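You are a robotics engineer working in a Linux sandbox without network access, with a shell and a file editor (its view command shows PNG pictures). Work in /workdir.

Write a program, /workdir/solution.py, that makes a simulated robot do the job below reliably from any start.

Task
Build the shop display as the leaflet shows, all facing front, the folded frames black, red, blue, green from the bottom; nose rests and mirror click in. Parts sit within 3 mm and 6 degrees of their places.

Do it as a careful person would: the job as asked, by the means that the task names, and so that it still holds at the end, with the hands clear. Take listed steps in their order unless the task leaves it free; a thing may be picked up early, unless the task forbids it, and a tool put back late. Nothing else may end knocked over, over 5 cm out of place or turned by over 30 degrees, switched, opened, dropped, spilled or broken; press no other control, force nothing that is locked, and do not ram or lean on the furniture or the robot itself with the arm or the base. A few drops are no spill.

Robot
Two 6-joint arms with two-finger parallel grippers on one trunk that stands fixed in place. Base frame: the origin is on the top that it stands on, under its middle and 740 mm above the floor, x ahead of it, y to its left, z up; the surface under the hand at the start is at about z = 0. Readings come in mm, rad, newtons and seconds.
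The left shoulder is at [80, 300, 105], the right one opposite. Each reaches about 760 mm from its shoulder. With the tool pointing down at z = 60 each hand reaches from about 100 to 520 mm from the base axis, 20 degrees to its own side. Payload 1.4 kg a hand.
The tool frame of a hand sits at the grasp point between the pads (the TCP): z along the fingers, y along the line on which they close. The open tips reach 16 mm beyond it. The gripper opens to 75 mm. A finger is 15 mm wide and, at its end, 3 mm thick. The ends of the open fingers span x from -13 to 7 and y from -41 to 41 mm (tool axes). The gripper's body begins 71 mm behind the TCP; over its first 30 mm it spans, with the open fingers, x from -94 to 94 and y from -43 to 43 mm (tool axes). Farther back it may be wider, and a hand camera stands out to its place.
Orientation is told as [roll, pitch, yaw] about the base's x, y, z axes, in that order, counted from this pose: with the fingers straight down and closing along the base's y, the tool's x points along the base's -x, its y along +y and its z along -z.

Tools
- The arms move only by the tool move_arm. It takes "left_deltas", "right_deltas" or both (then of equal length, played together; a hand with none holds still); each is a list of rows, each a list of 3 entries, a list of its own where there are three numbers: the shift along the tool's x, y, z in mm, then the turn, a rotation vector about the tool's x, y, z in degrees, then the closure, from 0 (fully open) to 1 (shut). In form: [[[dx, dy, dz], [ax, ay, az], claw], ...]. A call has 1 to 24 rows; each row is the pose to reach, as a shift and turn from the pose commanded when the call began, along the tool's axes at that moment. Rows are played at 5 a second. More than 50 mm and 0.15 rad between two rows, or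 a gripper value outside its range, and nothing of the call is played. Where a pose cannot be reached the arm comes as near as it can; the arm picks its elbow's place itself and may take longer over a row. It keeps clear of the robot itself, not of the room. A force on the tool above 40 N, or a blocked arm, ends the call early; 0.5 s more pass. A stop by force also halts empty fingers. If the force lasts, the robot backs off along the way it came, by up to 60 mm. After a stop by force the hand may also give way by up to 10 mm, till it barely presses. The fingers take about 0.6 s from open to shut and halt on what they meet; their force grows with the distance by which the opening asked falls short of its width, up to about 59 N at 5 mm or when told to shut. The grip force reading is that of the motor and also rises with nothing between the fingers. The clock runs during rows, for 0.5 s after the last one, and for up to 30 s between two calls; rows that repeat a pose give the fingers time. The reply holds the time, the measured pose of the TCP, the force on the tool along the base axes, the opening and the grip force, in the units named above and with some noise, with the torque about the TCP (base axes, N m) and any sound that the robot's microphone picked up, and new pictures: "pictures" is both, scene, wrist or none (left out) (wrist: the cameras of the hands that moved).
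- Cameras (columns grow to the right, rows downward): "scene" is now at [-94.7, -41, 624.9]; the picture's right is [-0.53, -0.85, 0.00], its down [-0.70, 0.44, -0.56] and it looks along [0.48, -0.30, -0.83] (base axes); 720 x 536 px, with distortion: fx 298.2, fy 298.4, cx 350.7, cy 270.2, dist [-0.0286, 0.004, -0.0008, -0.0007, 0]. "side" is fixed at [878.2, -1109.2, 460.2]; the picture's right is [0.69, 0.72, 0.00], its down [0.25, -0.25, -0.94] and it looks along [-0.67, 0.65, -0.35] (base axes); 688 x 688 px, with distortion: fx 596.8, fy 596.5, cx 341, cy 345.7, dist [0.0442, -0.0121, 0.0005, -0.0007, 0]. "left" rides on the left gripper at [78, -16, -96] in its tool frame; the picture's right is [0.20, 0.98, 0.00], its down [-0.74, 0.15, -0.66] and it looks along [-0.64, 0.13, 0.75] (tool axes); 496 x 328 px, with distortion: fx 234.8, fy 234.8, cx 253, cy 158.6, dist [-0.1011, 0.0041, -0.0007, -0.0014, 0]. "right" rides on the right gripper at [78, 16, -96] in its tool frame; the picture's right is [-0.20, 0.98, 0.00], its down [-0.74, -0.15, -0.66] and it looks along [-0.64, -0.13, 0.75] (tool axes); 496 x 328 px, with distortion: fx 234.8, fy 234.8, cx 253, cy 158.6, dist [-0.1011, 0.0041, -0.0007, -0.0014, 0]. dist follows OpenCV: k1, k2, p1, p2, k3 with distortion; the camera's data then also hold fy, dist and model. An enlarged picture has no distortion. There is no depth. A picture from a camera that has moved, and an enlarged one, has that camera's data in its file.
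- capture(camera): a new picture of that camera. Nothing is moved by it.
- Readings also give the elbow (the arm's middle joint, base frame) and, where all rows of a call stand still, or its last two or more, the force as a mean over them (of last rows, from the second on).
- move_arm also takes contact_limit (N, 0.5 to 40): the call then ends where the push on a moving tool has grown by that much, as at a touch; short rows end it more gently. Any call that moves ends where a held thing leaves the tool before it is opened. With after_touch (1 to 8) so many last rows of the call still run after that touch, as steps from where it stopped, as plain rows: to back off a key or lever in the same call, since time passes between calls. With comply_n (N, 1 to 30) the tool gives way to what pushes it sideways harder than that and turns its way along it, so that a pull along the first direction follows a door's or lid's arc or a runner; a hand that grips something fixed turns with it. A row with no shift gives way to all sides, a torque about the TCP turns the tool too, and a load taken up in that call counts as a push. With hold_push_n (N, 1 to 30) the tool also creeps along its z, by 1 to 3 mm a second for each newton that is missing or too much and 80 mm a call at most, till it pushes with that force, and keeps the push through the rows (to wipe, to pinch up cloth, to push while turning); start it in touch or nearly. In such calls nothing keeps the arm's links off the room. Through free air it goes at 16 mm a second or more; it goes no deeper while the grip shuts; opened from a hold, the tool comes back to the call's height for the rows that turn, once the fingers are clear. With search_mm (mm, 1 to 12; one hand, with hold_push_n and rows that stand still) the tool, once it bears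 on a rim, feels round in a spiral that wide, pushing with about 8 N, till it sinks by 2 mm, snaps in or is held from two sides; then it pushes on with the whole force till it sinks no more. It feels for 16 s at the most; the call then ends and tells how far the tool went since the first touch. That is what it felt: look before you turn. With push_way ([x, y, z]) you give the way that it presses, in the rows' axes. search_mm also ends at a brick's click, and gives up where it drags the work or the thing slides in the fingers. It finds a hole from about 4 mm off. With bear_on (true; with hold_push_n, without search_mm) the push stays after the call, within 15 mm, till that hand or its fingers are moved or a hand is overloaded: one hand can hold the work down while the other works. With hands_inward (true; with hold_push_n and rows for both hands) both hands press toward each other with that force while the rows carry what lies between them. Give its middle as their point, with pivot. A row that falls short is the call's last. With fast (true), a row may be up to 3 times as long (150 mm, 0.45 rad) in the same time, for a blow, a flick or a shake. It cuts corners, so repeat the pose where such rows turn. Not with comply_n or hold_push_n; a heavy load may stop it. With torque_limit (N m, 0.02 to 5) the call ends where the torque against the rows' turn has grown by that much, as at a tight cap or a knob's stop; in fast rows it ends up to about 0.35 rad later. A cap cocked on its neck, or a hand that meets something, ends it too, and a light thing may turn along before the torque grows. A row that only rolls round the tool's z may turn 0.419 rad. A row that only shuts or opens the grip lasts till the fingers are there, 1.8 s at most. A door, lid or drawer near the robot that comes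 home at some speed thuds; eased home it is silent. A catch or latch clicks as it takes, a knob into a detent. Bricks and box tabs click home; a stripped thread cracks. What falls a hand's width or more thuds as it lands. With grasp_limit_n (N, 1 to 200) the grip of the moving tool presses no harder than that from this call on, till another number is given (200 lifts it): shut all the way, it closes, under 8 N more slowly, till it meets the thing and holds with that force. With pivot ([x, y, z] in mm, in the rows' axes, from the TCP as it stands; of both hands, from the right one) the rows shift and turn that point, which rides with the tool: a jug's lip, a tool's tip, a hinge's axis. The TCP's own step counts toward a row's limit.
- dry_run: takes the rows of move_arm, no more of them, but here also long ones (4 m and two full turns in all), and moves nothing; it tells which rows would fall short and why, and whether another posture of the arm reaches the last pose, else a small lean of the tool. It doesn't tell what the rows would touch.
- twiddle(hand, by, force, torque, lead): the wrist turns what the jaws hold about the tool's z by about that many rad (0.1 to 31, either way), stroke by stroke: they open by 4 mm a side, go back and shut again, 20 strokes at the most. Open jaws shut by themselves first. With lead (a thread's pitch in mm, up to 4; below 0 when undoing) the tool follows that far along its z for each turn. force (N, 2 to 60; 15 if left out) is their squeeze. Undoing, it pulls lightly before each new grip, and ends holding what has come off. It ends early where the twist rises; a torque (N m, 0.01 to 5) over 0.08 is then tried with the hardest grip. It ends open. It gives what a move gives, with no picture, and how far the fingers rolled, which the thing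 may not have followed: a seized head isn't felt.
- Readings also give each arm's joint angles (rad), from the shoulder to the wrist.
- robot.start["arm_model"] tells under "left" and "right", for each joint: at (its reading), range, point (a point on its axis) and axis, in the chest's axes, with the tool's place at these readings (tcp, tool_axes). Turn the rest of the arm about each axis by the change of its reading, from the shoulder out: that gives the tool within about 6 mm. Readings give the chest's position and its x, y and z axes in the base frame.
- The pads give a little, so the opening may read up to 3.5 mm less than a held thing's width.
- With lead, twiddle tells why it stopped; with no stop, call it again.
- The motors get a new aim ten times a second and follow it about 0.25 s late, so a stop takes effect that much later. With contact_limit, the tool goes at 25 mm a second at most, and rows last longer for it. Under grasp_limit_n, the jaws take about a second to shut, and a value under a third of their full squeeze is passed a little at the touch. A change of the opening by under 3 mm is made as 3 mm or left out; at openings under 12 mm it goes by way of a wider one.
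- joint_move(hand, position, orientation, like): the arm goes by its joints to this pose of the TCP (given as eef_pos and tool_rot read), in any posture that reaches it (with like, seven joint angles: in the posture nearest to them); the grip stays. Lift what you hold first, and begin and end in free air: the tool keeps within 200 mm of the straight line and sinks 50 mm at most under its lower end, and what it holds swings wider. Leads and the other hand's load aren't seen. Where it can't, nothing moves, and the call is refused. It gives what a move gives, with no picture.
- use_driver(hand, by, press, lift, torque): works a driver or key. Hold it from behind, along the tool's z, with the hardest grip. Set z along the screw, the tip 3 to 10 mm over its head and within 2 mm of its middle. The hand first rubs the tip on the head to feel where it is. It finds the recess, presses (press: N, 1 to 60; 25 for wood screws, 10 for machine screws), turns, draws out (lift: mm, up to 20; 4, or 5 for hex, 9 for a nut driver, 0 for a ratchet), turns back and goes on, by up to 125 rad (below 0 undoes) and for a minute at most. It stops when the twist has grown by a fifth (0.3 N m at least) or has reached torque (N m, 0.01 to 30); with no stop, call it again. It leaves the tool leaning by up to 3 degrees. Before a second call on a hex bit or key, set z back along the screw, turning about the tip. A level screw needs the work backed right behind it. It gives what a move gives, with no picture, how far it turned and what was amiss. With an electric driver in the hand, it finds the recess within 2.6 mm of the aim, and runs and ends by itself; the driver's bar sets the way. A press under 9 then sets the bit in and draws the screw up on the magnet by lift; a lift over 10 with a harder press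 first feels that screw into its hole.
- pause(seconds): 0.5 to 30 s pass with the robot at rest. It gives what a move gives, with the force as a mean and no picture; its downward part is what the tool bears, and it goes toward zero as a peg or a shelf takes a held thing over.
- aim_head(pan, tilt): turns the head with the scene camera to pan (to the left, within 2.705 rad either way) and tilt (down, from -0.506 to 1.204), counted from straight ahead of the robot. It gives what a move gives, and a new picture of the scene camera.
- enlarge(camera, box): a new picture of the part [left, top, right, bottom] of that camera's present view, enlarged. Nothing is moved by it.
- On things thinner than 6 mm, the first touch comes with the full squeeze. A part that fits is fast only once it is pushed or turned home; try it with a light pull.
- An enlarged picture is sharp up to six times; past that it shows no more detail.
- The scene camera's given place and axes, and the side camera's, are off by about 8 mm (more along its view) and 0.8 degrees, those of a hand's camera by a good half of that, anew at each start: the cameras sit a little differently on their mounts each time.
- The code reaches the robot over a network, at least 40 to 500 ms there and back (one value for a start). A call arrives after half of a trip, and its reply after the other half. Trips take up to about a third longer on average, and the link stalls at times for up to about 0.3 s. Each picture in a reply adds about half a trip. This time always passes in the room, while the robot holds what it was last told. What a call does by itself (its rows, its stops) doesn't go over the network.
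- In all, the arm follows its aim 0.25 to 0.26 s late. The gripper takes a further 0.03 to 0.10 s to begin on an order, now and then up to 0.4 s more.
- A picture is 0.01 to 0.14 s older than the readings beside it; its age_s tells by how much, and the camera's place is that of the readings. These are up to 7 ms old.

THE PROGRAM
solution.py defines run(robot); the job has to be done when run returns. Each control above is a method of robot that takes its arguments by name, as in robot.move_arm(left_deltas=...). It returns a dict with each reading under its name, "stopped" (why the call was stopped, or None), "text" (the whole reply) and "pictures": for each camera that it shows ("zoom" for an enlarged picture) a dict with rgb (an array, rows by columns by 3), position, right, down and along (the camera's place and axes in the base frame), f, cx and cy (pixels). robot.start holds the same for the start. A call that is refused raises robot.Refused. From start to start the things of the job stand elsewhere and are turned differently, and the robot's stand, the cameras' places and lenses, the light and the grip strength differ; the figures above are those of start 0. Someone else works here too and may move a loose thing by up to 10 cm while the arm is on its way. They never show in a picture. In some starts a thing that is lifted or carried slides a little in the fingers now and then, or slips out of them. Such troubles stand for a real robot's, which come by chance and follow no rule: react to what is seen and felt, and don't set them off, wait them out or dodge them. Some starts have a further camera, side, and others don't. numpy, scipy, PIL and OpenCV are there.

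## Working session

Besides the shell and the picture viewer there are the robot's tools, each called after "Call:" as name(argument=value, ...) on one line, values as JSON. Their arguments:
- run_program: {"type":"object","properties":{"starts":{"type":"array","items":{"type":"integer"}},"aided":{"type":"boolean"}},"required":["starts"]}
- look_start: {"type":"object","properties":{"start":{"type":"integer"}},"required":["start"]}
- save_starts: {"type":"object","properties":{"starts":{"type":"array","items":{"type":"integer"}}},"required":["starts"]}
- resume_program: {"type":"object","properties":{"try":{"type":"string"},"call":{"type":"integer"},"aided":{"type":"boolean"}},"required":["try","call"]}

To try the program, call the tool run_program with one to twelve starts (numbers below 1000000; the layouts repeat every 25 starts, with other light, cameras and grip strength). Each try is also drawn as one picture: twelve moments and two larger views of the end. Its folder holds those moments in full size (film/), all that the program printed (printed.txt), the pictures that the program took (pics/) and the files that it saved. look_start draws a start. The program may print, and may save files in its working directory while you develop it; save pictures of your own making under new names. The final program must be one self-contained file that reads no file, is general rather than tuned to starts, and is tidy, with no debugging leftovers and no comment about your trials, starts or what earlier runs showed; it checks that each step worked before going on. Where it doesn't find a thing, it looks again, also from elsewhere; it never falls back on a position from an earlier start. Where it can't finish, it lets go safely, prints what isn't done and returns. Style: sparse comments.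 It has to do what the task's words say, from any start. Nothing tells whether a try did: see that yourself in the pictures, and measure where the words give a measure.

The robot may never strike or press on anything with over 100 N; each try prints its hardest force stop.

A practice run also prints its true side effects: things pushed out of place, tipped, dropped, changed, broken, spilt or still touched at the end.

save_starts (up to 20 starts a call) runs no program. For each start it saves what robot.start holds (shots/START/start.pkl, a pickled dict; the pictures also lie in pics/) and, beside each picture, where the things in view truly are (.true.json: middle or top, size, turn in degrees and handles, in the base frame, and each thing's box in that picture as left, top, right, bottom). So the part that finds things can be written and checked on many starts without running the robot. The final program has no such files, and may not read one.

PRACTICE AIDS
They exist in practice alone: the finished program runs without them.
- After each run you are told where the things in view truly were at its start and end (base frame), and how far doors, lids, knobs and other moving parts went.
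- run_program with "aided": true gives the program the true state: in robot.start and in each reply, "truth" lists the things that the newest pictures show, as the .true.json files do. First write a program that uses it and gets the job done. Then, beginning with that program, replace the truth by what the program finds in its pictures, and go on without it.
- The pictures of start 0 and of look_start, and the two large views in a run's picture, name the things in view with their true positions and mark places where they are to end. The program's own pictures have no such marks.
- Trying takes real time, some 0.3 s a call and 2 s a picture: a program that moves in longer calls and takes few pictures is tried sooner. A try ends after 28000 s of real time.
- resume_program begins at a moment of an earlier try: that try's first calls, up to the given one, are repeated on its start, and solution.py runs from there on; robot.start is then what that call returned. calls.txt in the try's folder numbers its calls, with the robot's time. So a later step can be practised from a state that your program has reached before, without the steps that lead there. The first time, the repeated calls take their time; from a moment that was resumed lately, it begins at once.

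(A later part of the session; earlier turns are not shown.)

View /workdir/tmp/m.png

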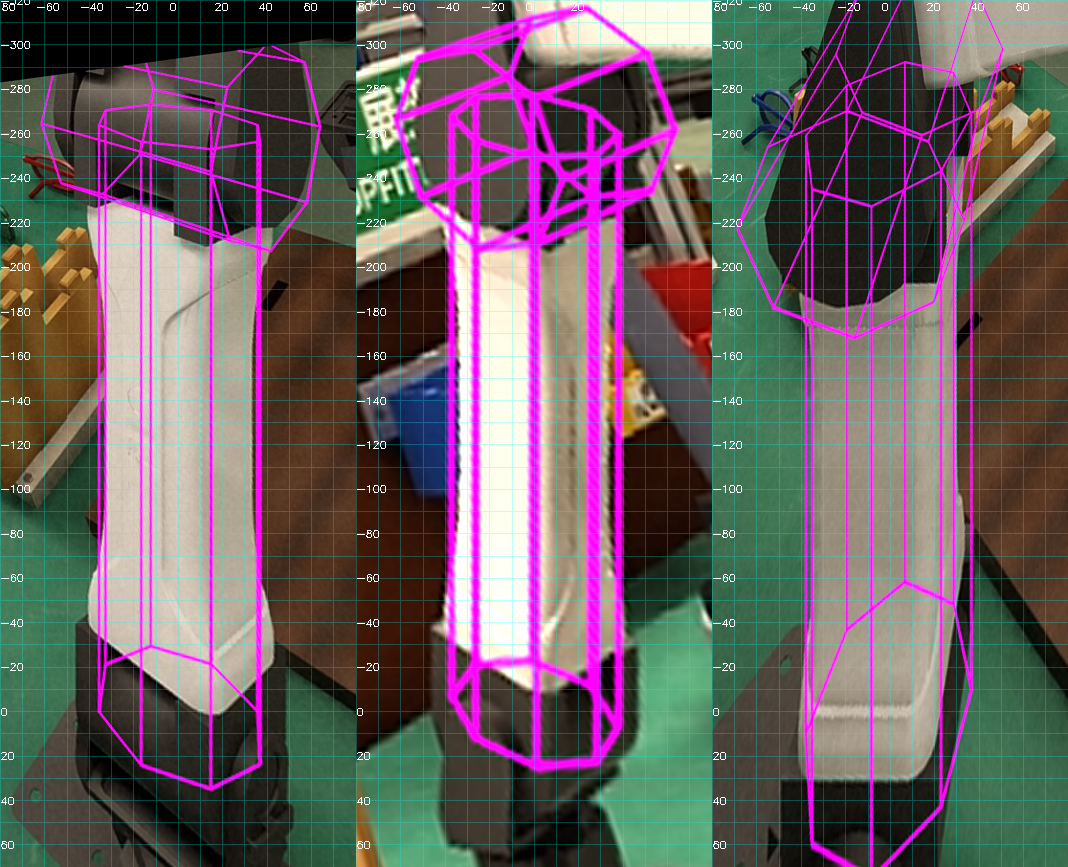

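```bash
cd /workdir && ls && wc -l src/*.py exp/*.py && cat build.sh && cat src/a_kin.py src/b_vision.py
```

```text
build.sh
dev.json
exp
old
pics
runs
shots
solution.py
src
start0
tmp
   134 src/a_kin.py
   503 src/b_vision.py
   131 src/c_parts.py
   283 src/d_arm.py
   213 src/e_rig.py
   295 src/f_job.py
    64 exp/ba.py
    13 exp/c1.py
    90 exp/common.py
    13 exp/d1.py
    22 exp/d2.py
    91 exp/dev.py
    29 exp/e1.py
    52 exp/e2.py
    31 exp/e3.py
    45 exp/e4.py
    40 exp/e5.py
    15 exp/f1.py
    70 exp/f2.py
    35 exp/fr.py
    10 exp/g1.py
     9 exp/g2.py
     8 exp/g3.py
     2 exp/g4.py
    35 exp/g5.py
    19 exp/g6.py
    22 exp/g7.py
    16 exp/h1.py
    17 exp/k1.py
    26 exp/k2.py
    26 exp/k3.py
    11 exp/lay.py
    21 exp/lib.py
    49 exp/p1.py
    15 exp/q1.py
     7 exp/q2.py
    35 exp/r1.py
    33 exp/r2.py
    28 exp/r3.py
    23 exp/r4.py
    10 exp/r5.py
     7 exp/s1.py
    23 exp/t1.py
    17 exp/t2.py
    22 exp/u1.py
    41 exp/util.py
     5 exp/v6.py
    42 exp/vis.py
  2748 total
#!/bin/bash
cd /workdir
cat src/[a-z]_*.py "$@" > solution.py
python -c "import ast;ast.parse(open('/workdir/solution.py').read())"
import math
import numpy as np
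import cv2
from scipy.sparse.csgraph import dijkstra
from scipy.spatial.transform import Rotation

DOWN = np.diag([-1.0, 1.0, -1.0])
MOVING = [0, 1, 3, 4, 5, 6]
REFERENCE = np.array([0, 0, math.pi / 2, 0, math.pi / 2, 0])


def unit(v):
    v = np.asarray(v, float)
    return v / np.linalg.norm(v)


def rot(v):
    return cv2.Rodrigues(np.asarray(v, float).reshape(3))[0]


def rotvec(R):
    return Rotation.from_matrix(R).as_rotvec()


def rx(deg):
    return rot([math.radians(deg), 0, 0])


def ry(deg):
    return rot([0, math.radians(deg), 0])


def rz(deg):
    return rot([0, 0, math.radians(deg)])


def pose(p=(0, 0, 0), R=None):
    T = np.eye(4)
    T[:3, 3] = p
    if R is not None:
        T[:3, :3] = R
    return T


def inv(T):
    return pose(-T[:3, :3].T @ T[:3, 3], T[:3, :3].T)


def apply(T, p):
    return np.asarray(p, float) @ T[:3, :3].T + T[:3, 3]


def ortho(R):
    u, _, v = np.linalg.svd(R)
    return u @ v


def gap(A, B):
    """Shift and turn that lead from pose A to pose B, in their common frame."""
    return np.r_[B[:3, 3] - A[:3, 3], rotvec(B[:3, :3] @ A[:3, :3].T)]


def nudge(T, d):
    return pose(T[:3, 3] + d[:3], rot(d[3:]) @ T[:3, :3])


def heading(T):
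    return math.degrees(math.atan2(T[1, 0] - T[0, 1], T[0, 0] + T[1, 1]))


class Chain:
    """Kinematics of one arm."""

    def __init__(self, model, chest):
        self.at = np.array(model['at'])[MOVING]
        self.low, self.high = np.array(model['range'])[MOVING].T
        self.point = np.array(model['point'])[MOVING] + chest
        self.axis = np.array([unit(model['axis'][i]) for i in MOVING])
        self.tool = pose(np.array(model['tcp']) + chest, ortho(np.array(model['tool_axes']).T))

    def links(self, q):
        """How each link has moved from where it lies at the model's own readings."""
        T, links = np.eye(4), []
        for p, a, d in zip(self.point, self.axis, q - self.at):
            R = rot(a * d)
            T = T @ pose(p - R @ p, R)
            links.append(T)
        return np.array(links)

    def frames(self, q):
        links = self.links(q)
        turn = links[:, :3, :3]
        return links[5] @ self.tool, np.einsum('jab,jb->ja', turn, self.point) + links[:, :3, 3], np.einsum('jab,jb->ja', turn, self.axis)

    def fk(self, q):
        return self.frames(q)[0]

    def jacobian(self, q):
        T, points, axes = self.frames(q)
        return T, np.vstack([np.cross(axes, T[:3, 3] - points).T, axes.T])

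    def ik(self, goal, q, bounded=True):
        """Joint angles nearest to the goal, and the miss in mm (a degree counts as 3.5 mm)."""
        weight = np.array([1, 1, 1, 200, 200, 200.0])
        q = np.array(q, float)
        for _ in range(60):
            T, J = self.jacobian(q)
            e = gap(T, goal) * weight
            J = J * weight[:, None]
            step = np.linalg.solve(J.T @ J + 20 * np.eye(6), J.T @ e)
            if bounded:
                held = ((q <= self.low) & (step < 0)) | ((q >= self.high) & (step > 0))
                if held.any():
                    J[:, held] = 0
                    step = np.linalg.solve(J.T @ J + 20 * np.eye(6), J.T @ e)
            size = np.abs(step).max()
            q = q + step * min(1, 0.3 / max(size, 1e-9))
            if bounded:
                q = np.clip(q, self.low, self.high)
            if size < 2e-6:
                break
        return q, float(np.linalg.norm(gap(self.fk(q), goal) * weight))

    def solve(self, goal):
        """Like ik, from an elbow-up posture that faces the goal."""
        wrist = apply(goal, [-44, 0, -170]) - self.point[0]
        turn = math.atan2(wrist[1], wrist[0]) * self.axis[0][2]
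        q = np.array([turn, 0.4, 1.3, 1.0, 1.57, 0.0])
        T, _, axes = self.frames(q)
        q[5] = np.clip(rotvec(goal[:3, :3] @ T[:3, :3].T) @ axes[5], -2, 2)
        return self.ik(goal, q)

    def margin(self, q):
        return float(min((q - self.low).min(), (self.high - q).min()))


# ---------------------------------------------------------------- solids and scenes

class Paint:
    """Rough colour of a material on level and on upright faces."""

    def __init__(self, top, side, creases=True, edges=True):
        self.top, self.side = np.array(top, float), np.array(side, float)
        self.creases, self.edges = creases, edges


BENCH = Paint((55, 130, 95), (55, 130, 95))
WHITE = Paint((220, 218, 210), (135, 135, 125))
WALNUT = Paint((110, 72, 52), (35, 22, 15))
BEECH = Paint((220, 170, 90), (150, 103, 40))
BRASS = Paint((195, 150, 45), (160, 120, 35), creases=False)
FINGER = Paint((48, 48, 48), (42, 42, 42), creases=False)
UNKNOWN = Paint((0, 0, 0), (0, 0, 0), edges=False)


class Solid:
    """Convex body between two outlines with equally many corners."""

    def __init__(self, a, b, paint):
        a, b = np.array(a, float), np.array(b, float)
        n = len(a)
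        a1, b1 = np.roll(a, -1, 0), np.roll(b, -1, 0)
        normals = np.vstack([np.cross(b1 - a, b - a1), np.cross(a - a[0], a1 - a[0]).sum(0),
                             np.cross(b - b[0], b1 - b[0]).sum(0)])
        normals /= np.linalg.norm(normals, axis=1, keepdims=True)
        on = np.vstack([(a + b + a1 + b1) / 4, a.mean(0), b.mean(0)])
        self.corners = np.vstack([a, b])
        self.centre = self.corners.mean(0)
        normals *= np.sign(((on - self.centre) * normals).sum(1))[:, None]
        self.normals, self.offsets = normals, (normals * on).sum(1)
        self.radius = np.linalg.norm(self.corners - self.centre, axis=1).max()
        i = np.arange(n)
        self.edges = np.concatenate([np.stack(e, 1) for e in ((a, a1), (b, b1), (a, b))])
        self.sides = np.concatenate([np.c_[i, i * 0 + n], np.c_[i, i * 0 + n + 1], np.c_[i, i - 1] % n])
        self.paint = paint


def block(x0, x1, y0, y1, z0, z1, paint, inset0=0.0, inset1=0.0):
    def ring(z, d):
        return [(x0 + d, y0 + d, z), (x1 - d, y0 + d, z), (x1 - d, y1 - d, z), (x0 + d, y1 - d, z)]
    return Solid(ring(z0, inset0), ring(z1, inset1), paint)


def prism(outline, axis, lo, hi, paint):
    return Solid(np.insert(np.array(outline, float), axis, lo, 1), np.insert(np.array(outline, float), axis, hi, 1), paint)


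def rod(p, q, radius, paint, n=12, up=(0.3, 0.5, 0.8)):
    """Prism from p to q; radius may be a pair (across, along up)."""
    p, q = np.array(p, float), np.array(q, float)
    u = unit(np.cross(q - p, up))
    v = unit(np.cross(u, q - p))
    a = (np.arange(n) + 0.5) * 2 * math.pi / n
    ru, rv = np.broadcast_to(radius, 2) / math.cos(math.pi / n)
    ring = np.outer(np.cos(a) * ru, u) + np.outer(np.sin(a) * rv, v)
    return Solid(p + ring, q + ring, paint)


def tube(points, radius, paint, up=(1, 0, 0), closed=False):
    """Six-sided bar through the points; radius is a pair (across, along up)."""
    points = np.array(points, float)
    ends = np.pad(points, ((1, 1), (0, 0)), 'wrap' if closed else 'edge')
    a, rings = np.arange(6) * math.pi / 3, []
    for p, along in zip(points, ends[2:] - ends[:-2]):
        u = unit(np.cross(along, up))
        rings.append(p + np.outer(np.sin(a) * radius[0] / 0.866, u) + np.outer(np.cos(a) * radius[1], unit(np.cross(u, along))))
    return [Solid(a, b, paint) for a, b in zip(rings, rings[1:] + rings[:closed])]


def pierced(x0, x1, y0, y1, z0, z1, holes, paint):
    """Slab with holes (x0, x1, y0, y1) whose spans along y do not overlap unless they are equal."""
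    solids, y = [], y0
    for span in sorted({h[2:] for h in holes}):
        solids.append(block(x0, x1, y, span[0], z0, z1, paint))
        x = x0
        for h in sorted(h for h in holes if h[2:] == span):
            solids.append(block(x, h[0], *span, z0, z1, paint))
            x = h[1]
        solids.append(block(x, x1, *span, z0, z1, paint))
        y = span[1]
    return solids + [block(x0, x1, y, y1, z0, z1, paint)]


class Shape:
    """Union of convex solids, packed for ray casting; a simpler hull may stand in for it in collision checks."""

    def __init__(self, solids, hull=None):
        self.hull = Shape(hull) if hull else self
        most = max(len(s.normals) for s in solids)
        fill = [np.minimum(np.arange(most), len(s.normals) - 1) for s in solids]
        self.normals = np.array([s.normals[i] for s, i in zip(solids, fill)])
        self.offsets = np.array([s.offsets[i] for s, i in zip(solids, fill)])
        self.centres = np.array([s.centre for s in solids])
        self.radii = np.array([s.radius for s in solids])
        self.top = np.array([s.paint.top for s in solids])
        self.side = np.array([s.paint.side for s in solids])
        self.creases = np.array([s.paint.creases for s in solids])
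        self.known = np.array([s.paint.edges for s in solids])
        self.edges = np.concatenate([s.edges for s in solids])
        self.edge_normals = np.concatenate([s.normals[s.sides] for s in solids])
        self.edge_known = np.concatenate([np.full(len(s.edges), s.paint.edges) for s in solids])
        self.corners = np.concatenate([s.corners for s in solids])
        self.low, self.high = self.corners.min(0), self.corners.max(0)
        self.middle, self.radius = (self.low + self.high) / 2, np.linalg.norm(self.high - self.low) / 2
        points = np.concatenate([np.linspace(a, b, int(np.linalg.norm(b - a) / 6) + 2) for a, b in self.edges])
        self.points = points[np.unique(np.round(points / 2), axis=0, return_index=True)[1]]

    def cast(self, origin, rays):
        """Distance, solid and face normal of the first hit of each unit ray."""
        depth, solid, normal = np.full(len(rays), np.inf), np.zeros(len(rays), int), np.zeros((len(rays), 3))
        with np.errstate(divide='ignore', invalid='ignore'):
            a, b = (self.low - origin) / rays, (self.high - origin) / rays
            near = np.flatnonzero(np.maximum(np.minimum(a, b).max(1), 0) <= np.maximum(a, b).min(1))
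            if not len(near):
                return depth, solid, normal
            to = self.centres - origin
            along = rays[near] @ to.T
            i, s = np.nonzero(((to ** 2).sum(1) - along ** 2 < self.radii ** 2) & (along > -self.radii))
            i = near[i]
            slope = np.einsum('pmk,pk->pm', self.normals[s], rays[i])
            t = (self.offsets - self.normals @ origin)[s] / slope
        enter = np.where(slope < 0, t, -np.inf)
        face = enter.argmax(1)
        first = enter[np.arange(len(i)), face]
        hit = np.flatnonzero((first > 1) & (first <= np.where(slope >= 0, t, np.inf).min(1)))
        hit = hit[np.argsort(-first[hit])]
        depth[i[hit]], solid[i[hit]], normal[i[hit]] = first[hit], s[hit], self.normals[s[hit], face[hit]]
        return depth, solid, normal

    def clearance(self, points, most):
        """Lower bound of the least distance from the points to the shape, negative inside."""
        points = points[((points > self.low - most) & (points < self.high + most)).all(1)]
        planes = points @ self.normals.reshape(-1, 3).T - self.offsets.ravel()
        return planes.reshape(len(points), *self.offsets.shape).max(2).min(initial=most)


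def distance(these, those, most):
    """Least distance, up to most, between two lists of (shape, pose); the bench counts among those."""
    least = min([most] + [(a.hull.corners @ A[2, :3]).min() + A[2, 3] for a, A in these])
    middles = [np.array([apply(T, s.middle) for s, T in group]).reshape(-1, 3) for group in (these, those)]
    radii = [np.array([s.radius for s, _ in group]) for group in (these, those)]
    near = np.linalg.norm(middles[0][:, None] - middles[1], axis=2) < radii[0][:, None] + radii[1] + most
    for i, j in zip(*np.nonzero(near)):
        a, b, T = these[i][0].hull, those[j][0].hull, inv(those[j][1]) @ these[i][1]
        corners = apply(T, a.corners)
        if (corners.min(0) < b.high + least).all() and (corners.max(0) > b.low - least).all():
            least = min(least, b.clearance(apply(T, a.points), most), a.clearance(apply(inv(T), b.points), most))
        if least <= 0:
            break
    return least


def spread(shift, turn):
    """Covariance of a pose from its deviations in mm and degrees."""
    return np.diag(np.r_[np.broadcast_to(shift, 3), np.radians(np.broadcast_to(turn, 3))] ** 2)


def step_of(A, B):
    """Shift and turn from pose A to pose B in A's axes."""
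    D = inv(A) @ B
    return np.r_[D[:3, 3], rotvec(D[:3, :3])]


def moved(T, d):
    return T @ pose(d[:3], rot(d[3:]))


class Node:
    """A rigid thing with a pose relative to its parent."""

    def __init__(self, name, shape=None, T=None, parent=None):
        self.name, self.shape = name, shape
        self.T, self.parent = np.eye(4) if T is None else T, parent

    def world(self):
        return self.T if self.parent is None else self.parent.world() @ self.T

    def line(self):
        return [self] + (self.parent.line() if self.parent else [])

    def attach(self, parent):
        W = self.world()
        self.parent, self.T = parent, W if parent is None else inv(parent.world()) @ W

    def placed(self):
        return self.shape, self.world()

    def sensitivity(self):
        return np.eye(6)

    def correct(self, step):
        self.T = moved(self.T, step)


def trace(bodies, origin, rays):
    """What each ray meets first: distance, body (-1 for the bench), expected colour, and what is known of it."""
    with np.errstate(divide='ignore'):
        depth = np.where(rays[:, 2] < 0, -origin[2] / rays[:, 2], 1e4) + 3
    which, colour = np.full(len(rays), -1), np.tile(BENCH.top, (len(rays), 1))
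    known, creases = np.ones(len(rays), bool), np.ones(len(rays), bool)
    for k, body in enumerate(bodies):
        W, shape = body.world(), body.shape
        d, solid, normal = shape.cast(apply(inv(W), origin), rays @ W[:3, :3])
        i = np.flatnonzero(d < depth)
        s = solid[i]
        lit = np.clip(normal[i] @ W[2, :3], -0.3, 1)[:, None]
        depth[i], which[i], known[i], creases[i] = d[i], k, shape.known[s], shape.creases[s]
        colour[i] = shape.side[s] + lit * (shape.top[s] - shape.side[s])
    return depth, which, colour, known, creases


# ---------------------------------------------------------------- pictures and pose fitting

def camera_pose(picture):
    return pose(picture['position'], ortho(np.array([picture['right'], picture['down'], picture['along']]).T))


class View:
    """A picture together with the node of the camera that took it."""

    def __init__(self, picture, camera):
        self.camera = camera
        self.rgb = picture['rgb']
        self.smooth = cv2.GaussianBlur(self.rgb.astype(np.float32), (0, 0), 0.8)
        self.size = np.array(self.rgb.shape[1::-1])
        self.f = np.array([picture['f'], picture.get('fy', picture['f'])])
        self.centre = np.array([picture['cx'], picture['cy']]) - PIXEL_MIDDLE
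        self.dist = np.array(picture.get('dist', np.zeros(5)), float)

    def project(self, points):
        """Pixel positions and depths of points in the base frame."""
        p = apply(inv(self.camera.world()), points)
        z = np.maximum(p[..., 2], 1.0)
        x, y = p[..., 0] / z, p[..., 1] / z
        k1, k2, p1, p2, _ = self.dist
        r2 = np.minimum(x * x + y * y, 3.5)
        s = 1 + k1 * r2 + k2 * r2 * r2
        uv = np.stack([x * s + 2 * p1 * x * y + p2 * (r2 + 2 * x * x), y * s + p1 * (r2 + 2 * y * y) + 2 * p2 * x * y], -1)
        return uv * self.f + self.centre, p[..., 2]

    def rays(self, uv):
        goal = (uv - self.centre) / self.f
        p = goal.copy()
        k1, k2, p1, p2, _ = self.dist
        for _ in range(12 if self.dist.any() else 0):
            x, y = p.T
            r2 = np.minimum(x * x + y * y, 3.5)
            drift = np.c_[2 * p1 * x * y + p2 * (r2 + 2 * x * x), p1 * (r2 + 2 * y * y) + 2 * p2 * x * y]
            p = (goal - drift) / (1 + k1 * r2 + k2 * r2 * r2)[:, None]
        d = np.c_[p, np.ones(len(p))] @ self.camera.world()[:3, :3].T
        return d / np.linalg.norm(d, axis=1, keepdims=True)

    def inside(self, points, margin=3):
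        uv, z = self.project(points)
        return (z > 15) & (uv > margin).all(-1) & (uv < self.size - 1 - margin).all(-1)

    def read(self, uv, image=None):
        uv = uv.astype(np.float32)
        return cv2.remap(self.smooth if image is None else image, uv[..., 0], uv[..., 1], cv2.INTER_LINEAR,
                         borderMode=cv2.BORDER_REPLICATE)


PIXEL_MIDDLE = 0.5


def tone(rgb):
    return np.log(rgb + 30.0)


class Marks:
    """Points on the edges of one body that a view should show, with the colours expected beside them."""

    def __init__(self, view, body, bodies, spacing):
        self.view, self.body = view, body
        W, shape, eye = body.world(), body.shape, view.camera.world()[:3, 3]
        facing = np.einsum('ejk,ek->ej', shape.edge_normals, apply(inv(W), eye) - shape.edges.mean(1))
        edge = np.flatnonzero((facing.max(1) > 0) & shape.edge_known)
        ends, z = view.project(apply(W, shape.edges[edge]))
        length = np.linalg.norm(ends[:, 1] - ends[:, 0], axis=1)
        count = np.where((z.max(1) > 15) & (length > 2.5), np.clip(np.round(length / spacing), 1, 250), 0).astype(int)
        share = (np.arange(count.sum()) - np.repeat(np.cumsum(count) - count, count) + 0.5) / np.repeat(count, count)
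        self.edge, self.share = np.repeat(edge, count), share
        self.keep(view.inside(apply(W, self.local())))
        points = apply(W, self.local())
        along = np.diff(shape.edges[self.edge], axis=1)[:, 0] @ W[:3, :3].T
        self.uv, z = view.project(points)
        tangent = view.project(points + 0.1 * along / np.linalg.norm(along, axis=1, keepdims=True))[0] - self.uv
        self.normal = tangent[:, ::-1] * [1, -1] / np.maximum(np.linalg.norm(tangent, axis=1, keepdims=True), 1e-9)
        self.scale = z / view.f[0]
        n = len(points)
        rays = view.rays(np.concatenate([self.uv + k * self.normal for k in (-0.02, 0.02, -2, 2, -5, 5)]))
        depth, which, colour, known, creases = (v.reshape(6, n, *v.shape[1:]) for v in trace(bodies, eye, rays))
        own = which == bodies.index(body)
        touches = own[:2] & (np.abs(depth[:2] - np.linalg.norm(points - eye, axis=1)) < 0.6)
        sheer = np.linalg.norm(tone(colour[1]) - tone(colour[0]), axis=1)
        self.contrast = tone(colour[3]) - tone(colour[2])
        self.change = colour[3] - colour[2]
        steady = np.linalg.norm(tone(colour[2:4]) - tone(colour[:2]), axis=2).max(0) < 0.5 * sheer
        soft = own[:2].all(0) & ~creases[:2].any(0)
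        self.keep(touches.any(0) & (sheer > 0.22) & steady & known.all(0) & ~soft)

    def keep(self, mask):
        for name in ('edge', 'share', 'uv', 'normal', 'scale', 'contrast', 'change'):
            if hasattr(self, name):
                setattr(self, name, getattr(self, name)[mask])

    def local(self, shape=None):
        ends = (shape or self.body.shape).edges[self.edge]
        return ends[:, 0] + self.share[:, None] * (ends[:, 1] - ends[:, 0])

    def offsets(self, shape=None):
        """How far each mark has moved across its edge since it was laid, in pixels."""
        return ((self.view.project(apply(self.body.world(), self.local(shape)))[0] - self.uv) * self.normal).sum(1)

    def jacobian(self, free):
        points = apply(self.body.world(), self.local())
        uv = self.view.project(points)[0]
        g = np.stack([((self.view.project(points + 0.01 * e)[0] - uv) * self.normal).sum(1) / 0.01 for e in np.eye(3)], 1)
        self.pull = (g * self.scale[:, None] @ self.body.world()[:3, :3]) ** 2
        J = np.zeros((len(points), 6 * len(free)))
        for k, node in enumerate(free):
            sign = (node in self.body.line()) - (node in self.view.camera.line())
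            if sign:
                W = node.world()
                J[:, 6 * k:6 * k + 6] = sign * np.c_[g @ W[:3, :3], np.cross(points - W[:3, 3], g) @ W[:3, :3]]
        return J

    def scan(self, reach):
        """How well the picture bears out each mark at every offset, and the best-placed offset near each."""
        s = np.arange(-reach - 2, reach + 3)
        line = self.uv[:, None] + s[None, :, None] * self.normal[:, None]
        tangent = (self.normal[:, ::-1] * [1, -1])[:, None]
        profile = sum(self.view.read(line + k * tangent) for k in (-1.5, 0, 1.5)) / 3
        seen = tone(profile[:, 4:]) - tone(profile[:, :-4])
        want = np.linalg.norm(self.contrast, axis=1, keepdims=True)
        part = np.einsum('nsc,nc->ns', seen, self.contrast) / want
        match = np.clip(part / np.maximum(np.linalg.norm(seen, axis=2), 1e-6), 0, 1)
        quality = np.clip((part - 0.04) / (0.35 * want), 0, 1) * match ** 3
        slope = np.einsum('nsc,nc->ns', profile[:, 2:] - profile[:, :-2], self.change)
        before, here, after = slope[:, :-2], slope[:, 1:-1], slope[:, 2:]
        peak = (here >= before) & (here > after) & (here > 0) & ((line[:, 2:-2] > 1) & (line[:, 2:-2] < self.view.size - 2)).all(2)
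        fine = np.clip(0.5 * (before - after) / np.minimum(before - 2 * here + after, -1e-6), -0.5, 0.5)
        return quality * peak, s[2:-2] + fine * peak


class Fit:
    """Moves the free nodes, within their joint uncertainty, till the edges of the shown bodies match the views."""

    def __init__(self, views, bodies, shown, free, cov):
        self.views, self.bodies, self.shown, self.free = views, bodies, shown, free
        self.start = [node.T.copy() for node in free]
        self.before, self.cov, self.prior = cov, cov, np.linalg.inv(cov)
        self.marks, self.support, self.score = [], {}, 0.0

    def drift(self):
        return np.concatenate([step_of(T, node.T) for T, node in zip(self.start, self.free)])

    def shift(self, x):
        for k, node in enumerate(self.free):
            node.T = moved(node.T, x[6 * k:6 * k + 6])

    def undo(self):
        for T, node in zip(self.start, self.free):
            node.T = T.copy()

    def lay(self, spacing):
        marks = (Marks(v, b, self.bodies, spacing) for v in self.views for b in self.shown
                 if v.inside(apply(b.world(), b.shape.hull.points)).any())
        self.marks = [m for m in marks if len(m.edge)]
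        return sum(len(m.edge) for m in self.marks) > 5

    def search(self, tries=1200):
        """Stochastic search of the whole uncertainty for the poses that most edges bear out."""
        if not self.lay(9):
            return
        rng = np.random.default_rng(len(self.marks))
        root = np.linalg.cholesky(self.before)
        J = np.vstack([m.jacobian(self.free) for m in self.marks]) @ root
        width = np.linalg.norm(J, axis=1)
        reach = int(np.clip(3 * np.percentile(width, 90), 6, 90))
        quality = np.vstack([m.scan(reach)[0] for m in self.marks]).astype(np.float32)
        pick = rng.permutation(len(J))[:500]
        J, quality = J[pick], quality[pick]
        _, sizes, axes = np.linalg.svd(J, full_matrices=False)
        axes = axes[:int(np.clip((sizes > 0.6 * len(J) ** 0.5).sum(), 2, 12))]
        J, drift = J @ axes.T, axes @ np.linalg.solve(root, self.drift())
        size, best, blur = 1.0, np.zeros((1, len(axes))), max(np.median(width) / 4, 1.2)
        while True:
            field = quality.copy()
            for k in range(1, min(int(2.5 * blur), reach) + 1):
                near = np.float32(math.exp(-0.5 * (k / blur) ** 2))
                field[:, k:] = np.maximum(field[:, k:], near * quality[:, :-k])
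                field[:, :-k] = np.maximum(field[:, :-k], near * quality[:, k:])
            for _ in range(2):
                x = best[rng.integers(len(best), size=tries)] + size * rng.standard_normal((tries, len(axes)))
                x[:len(best)] = best
                at = np.clip(np.rint(x @ J.T).astype(np.int32) + reach, 0, 2 * reach)
                score = field[np.arange(len(J)), at].sum(1) - 0.5 * ((x + drift) ** 2).sum(1)
                best = x[np.argsort(-score)[:tries // 40]]
                size *= 0.7
            if blur <= 1.2:
                break
            blur = max(blur * 0.6, 1.2)
        self.shift(root @ axes.T @ best[0])

    def refine(self, reach=8, spacing=7):
        """Robust least squares on the nearest fitting edges."""
        self.support, self.score = {}, 0.0
        if not self.lay(spacing):
            return
        quality, where = (np.vstack(v) for v in zip(*[m.scan(reach) for m in self.marks]))
        J = np.vstack([m.jacobian(self.free) for m in self.marks])
        drift, x = self.drift(), np.zeros(J.shape[1])
        for blur in np.geomspace(reach / 2, 0.8, 9):
            miss = where - (J @ x)[:, None]
            like = quality / (1 + (miss / blur) ** 2) ** 2
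            at = np.arange(len(J)), like.argmax(1)
            weight = like[at] / max(blur, 1.2) ** 2
            info = J.T @ (J * weight[:, None]) + self.prior
            x = np.linalg.solve(info, J.T @ (weight * where[at]) - self.prior @ drift)
        self.shift(x)
        self.cov = np.linalg.inv(info)
        good = (quality[at] > 0.25) & (np.abs(where[at] - J @ x) < 1.3)
        self.score = float(like[at].sum())
        for m, met in zip(self.marks, np.split(good, np.cumsum([len(m.edge) for m in self.marks]))):
            m.good, counts = met, np.c_[np.ones(len(met)), m.pull]
            self.support[m.body] = self.support.get(m.body, 0) + np.array([met @ counts, counts.sum(0)])

    def laid(self, body):
        return self.support[body][1, 0] if body in self.support else 0

    def share(self, *bodies):
        """Share of the expected edge points of these bodies (or of all) that were found."""
        met, laid = sum((self.support.get(b, 0) for b in bodies or self.shown), np.zeros((2, 4)))[:, 0]
        return met / max(laid, 12)

    def firmness(self, body):
        """The like share among the points that pin the body along whichever of its axes is worst borne out."""
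        met, laid = self.support.get(body, np.zeros((2, 4)))
        return min([self.share(body)] + list((met[1:] + 1.5) / (laid[1:] + 2)))


class Belief:
    """One covariance over the errors of the arms, the cameras and the things, narrowed by every fit."""

    def __init__(self):
        self.cov, self.spans = np.zeros((0, 0)), {}

    def reset(self, node, cov):
        """Forgets what was known of the node's error."""
        if node not in self.spans:
            self.spans[node] = slice(len(self.cov), len(self.cov) + len(cov))
            self.cov = np.pad(self.cov, (0, len(cov)))
        self.cov[self.spans[node]] = self.cov[:, self.spans[node]] = 0
        self.loosen(node, cov)

    def loosen(self, node, cov):
        self.cov[self.spans[node], self.spans[node]] += cov

    def fade(self, node, keep, cov):
        """Lets the node's errors lose memory: so much of each is kept, the rest is drawn anew."""
        self.cov[self.spans[node]] *= keep[:, None]
        self.cov[:, self.spans[node]] *= keep
        self.loosen(node, cov * (1 - keep ** 2))

    def link(self, nodes):
        link = np.zeros((6 * len(nodes), len(self.cov)))
        for k, node in enumerate(nodes):
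            link[6 * k:6 * k + 6, self.spans[node]] = node.sensitivity()
        return link

    def fit(self, views, bodies, shown):
        used = {node for end in shown + [v.camera for v in views] for node in end.line()}
        free = [node for node in self.spans if node in used]
        link = self.link(free)
        return Fit(views, bodies, shown, free, link @ self.cov @ link.T + np.kron(np.eye(len(free)), spread(0.12, 0.05)))

    def accept(self, fit):
        drift = fit.drift()
        fit.undo()
        gain = self.cov @ self.link(fit.free).T @ fit.prior
        self.cov -= gain @ (fit.before - fit.cov) @ gain.T
        self.cov = (self.cov + self.cov.T) / 2
        step = gain @ drift
        for node, span in self.spans.items():
            node.correct(step[span])

    def doubt(self, body, other, point=(0, 0, 0)):
        """Standard deviations, along the base axes, of a point of the body relative to the other body."""
        p = apply(body.world(), point)
        nodes = [n for n in self.spans if (n in body.line()) != (n in other.line())]
        blocks = []
        for node in nodes:
            W = node.world()
            blocks.append(np.c_[W[:3, :3], np.cross(W[:3, :3].T, p - W[:3, 3]).T] * (1 if node in body.line() else -1))
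        J = np.hstack(blocks) @ self.link(nodes)
        return np.sqrt(np.diag(J @ self.cov @ J.T))
```

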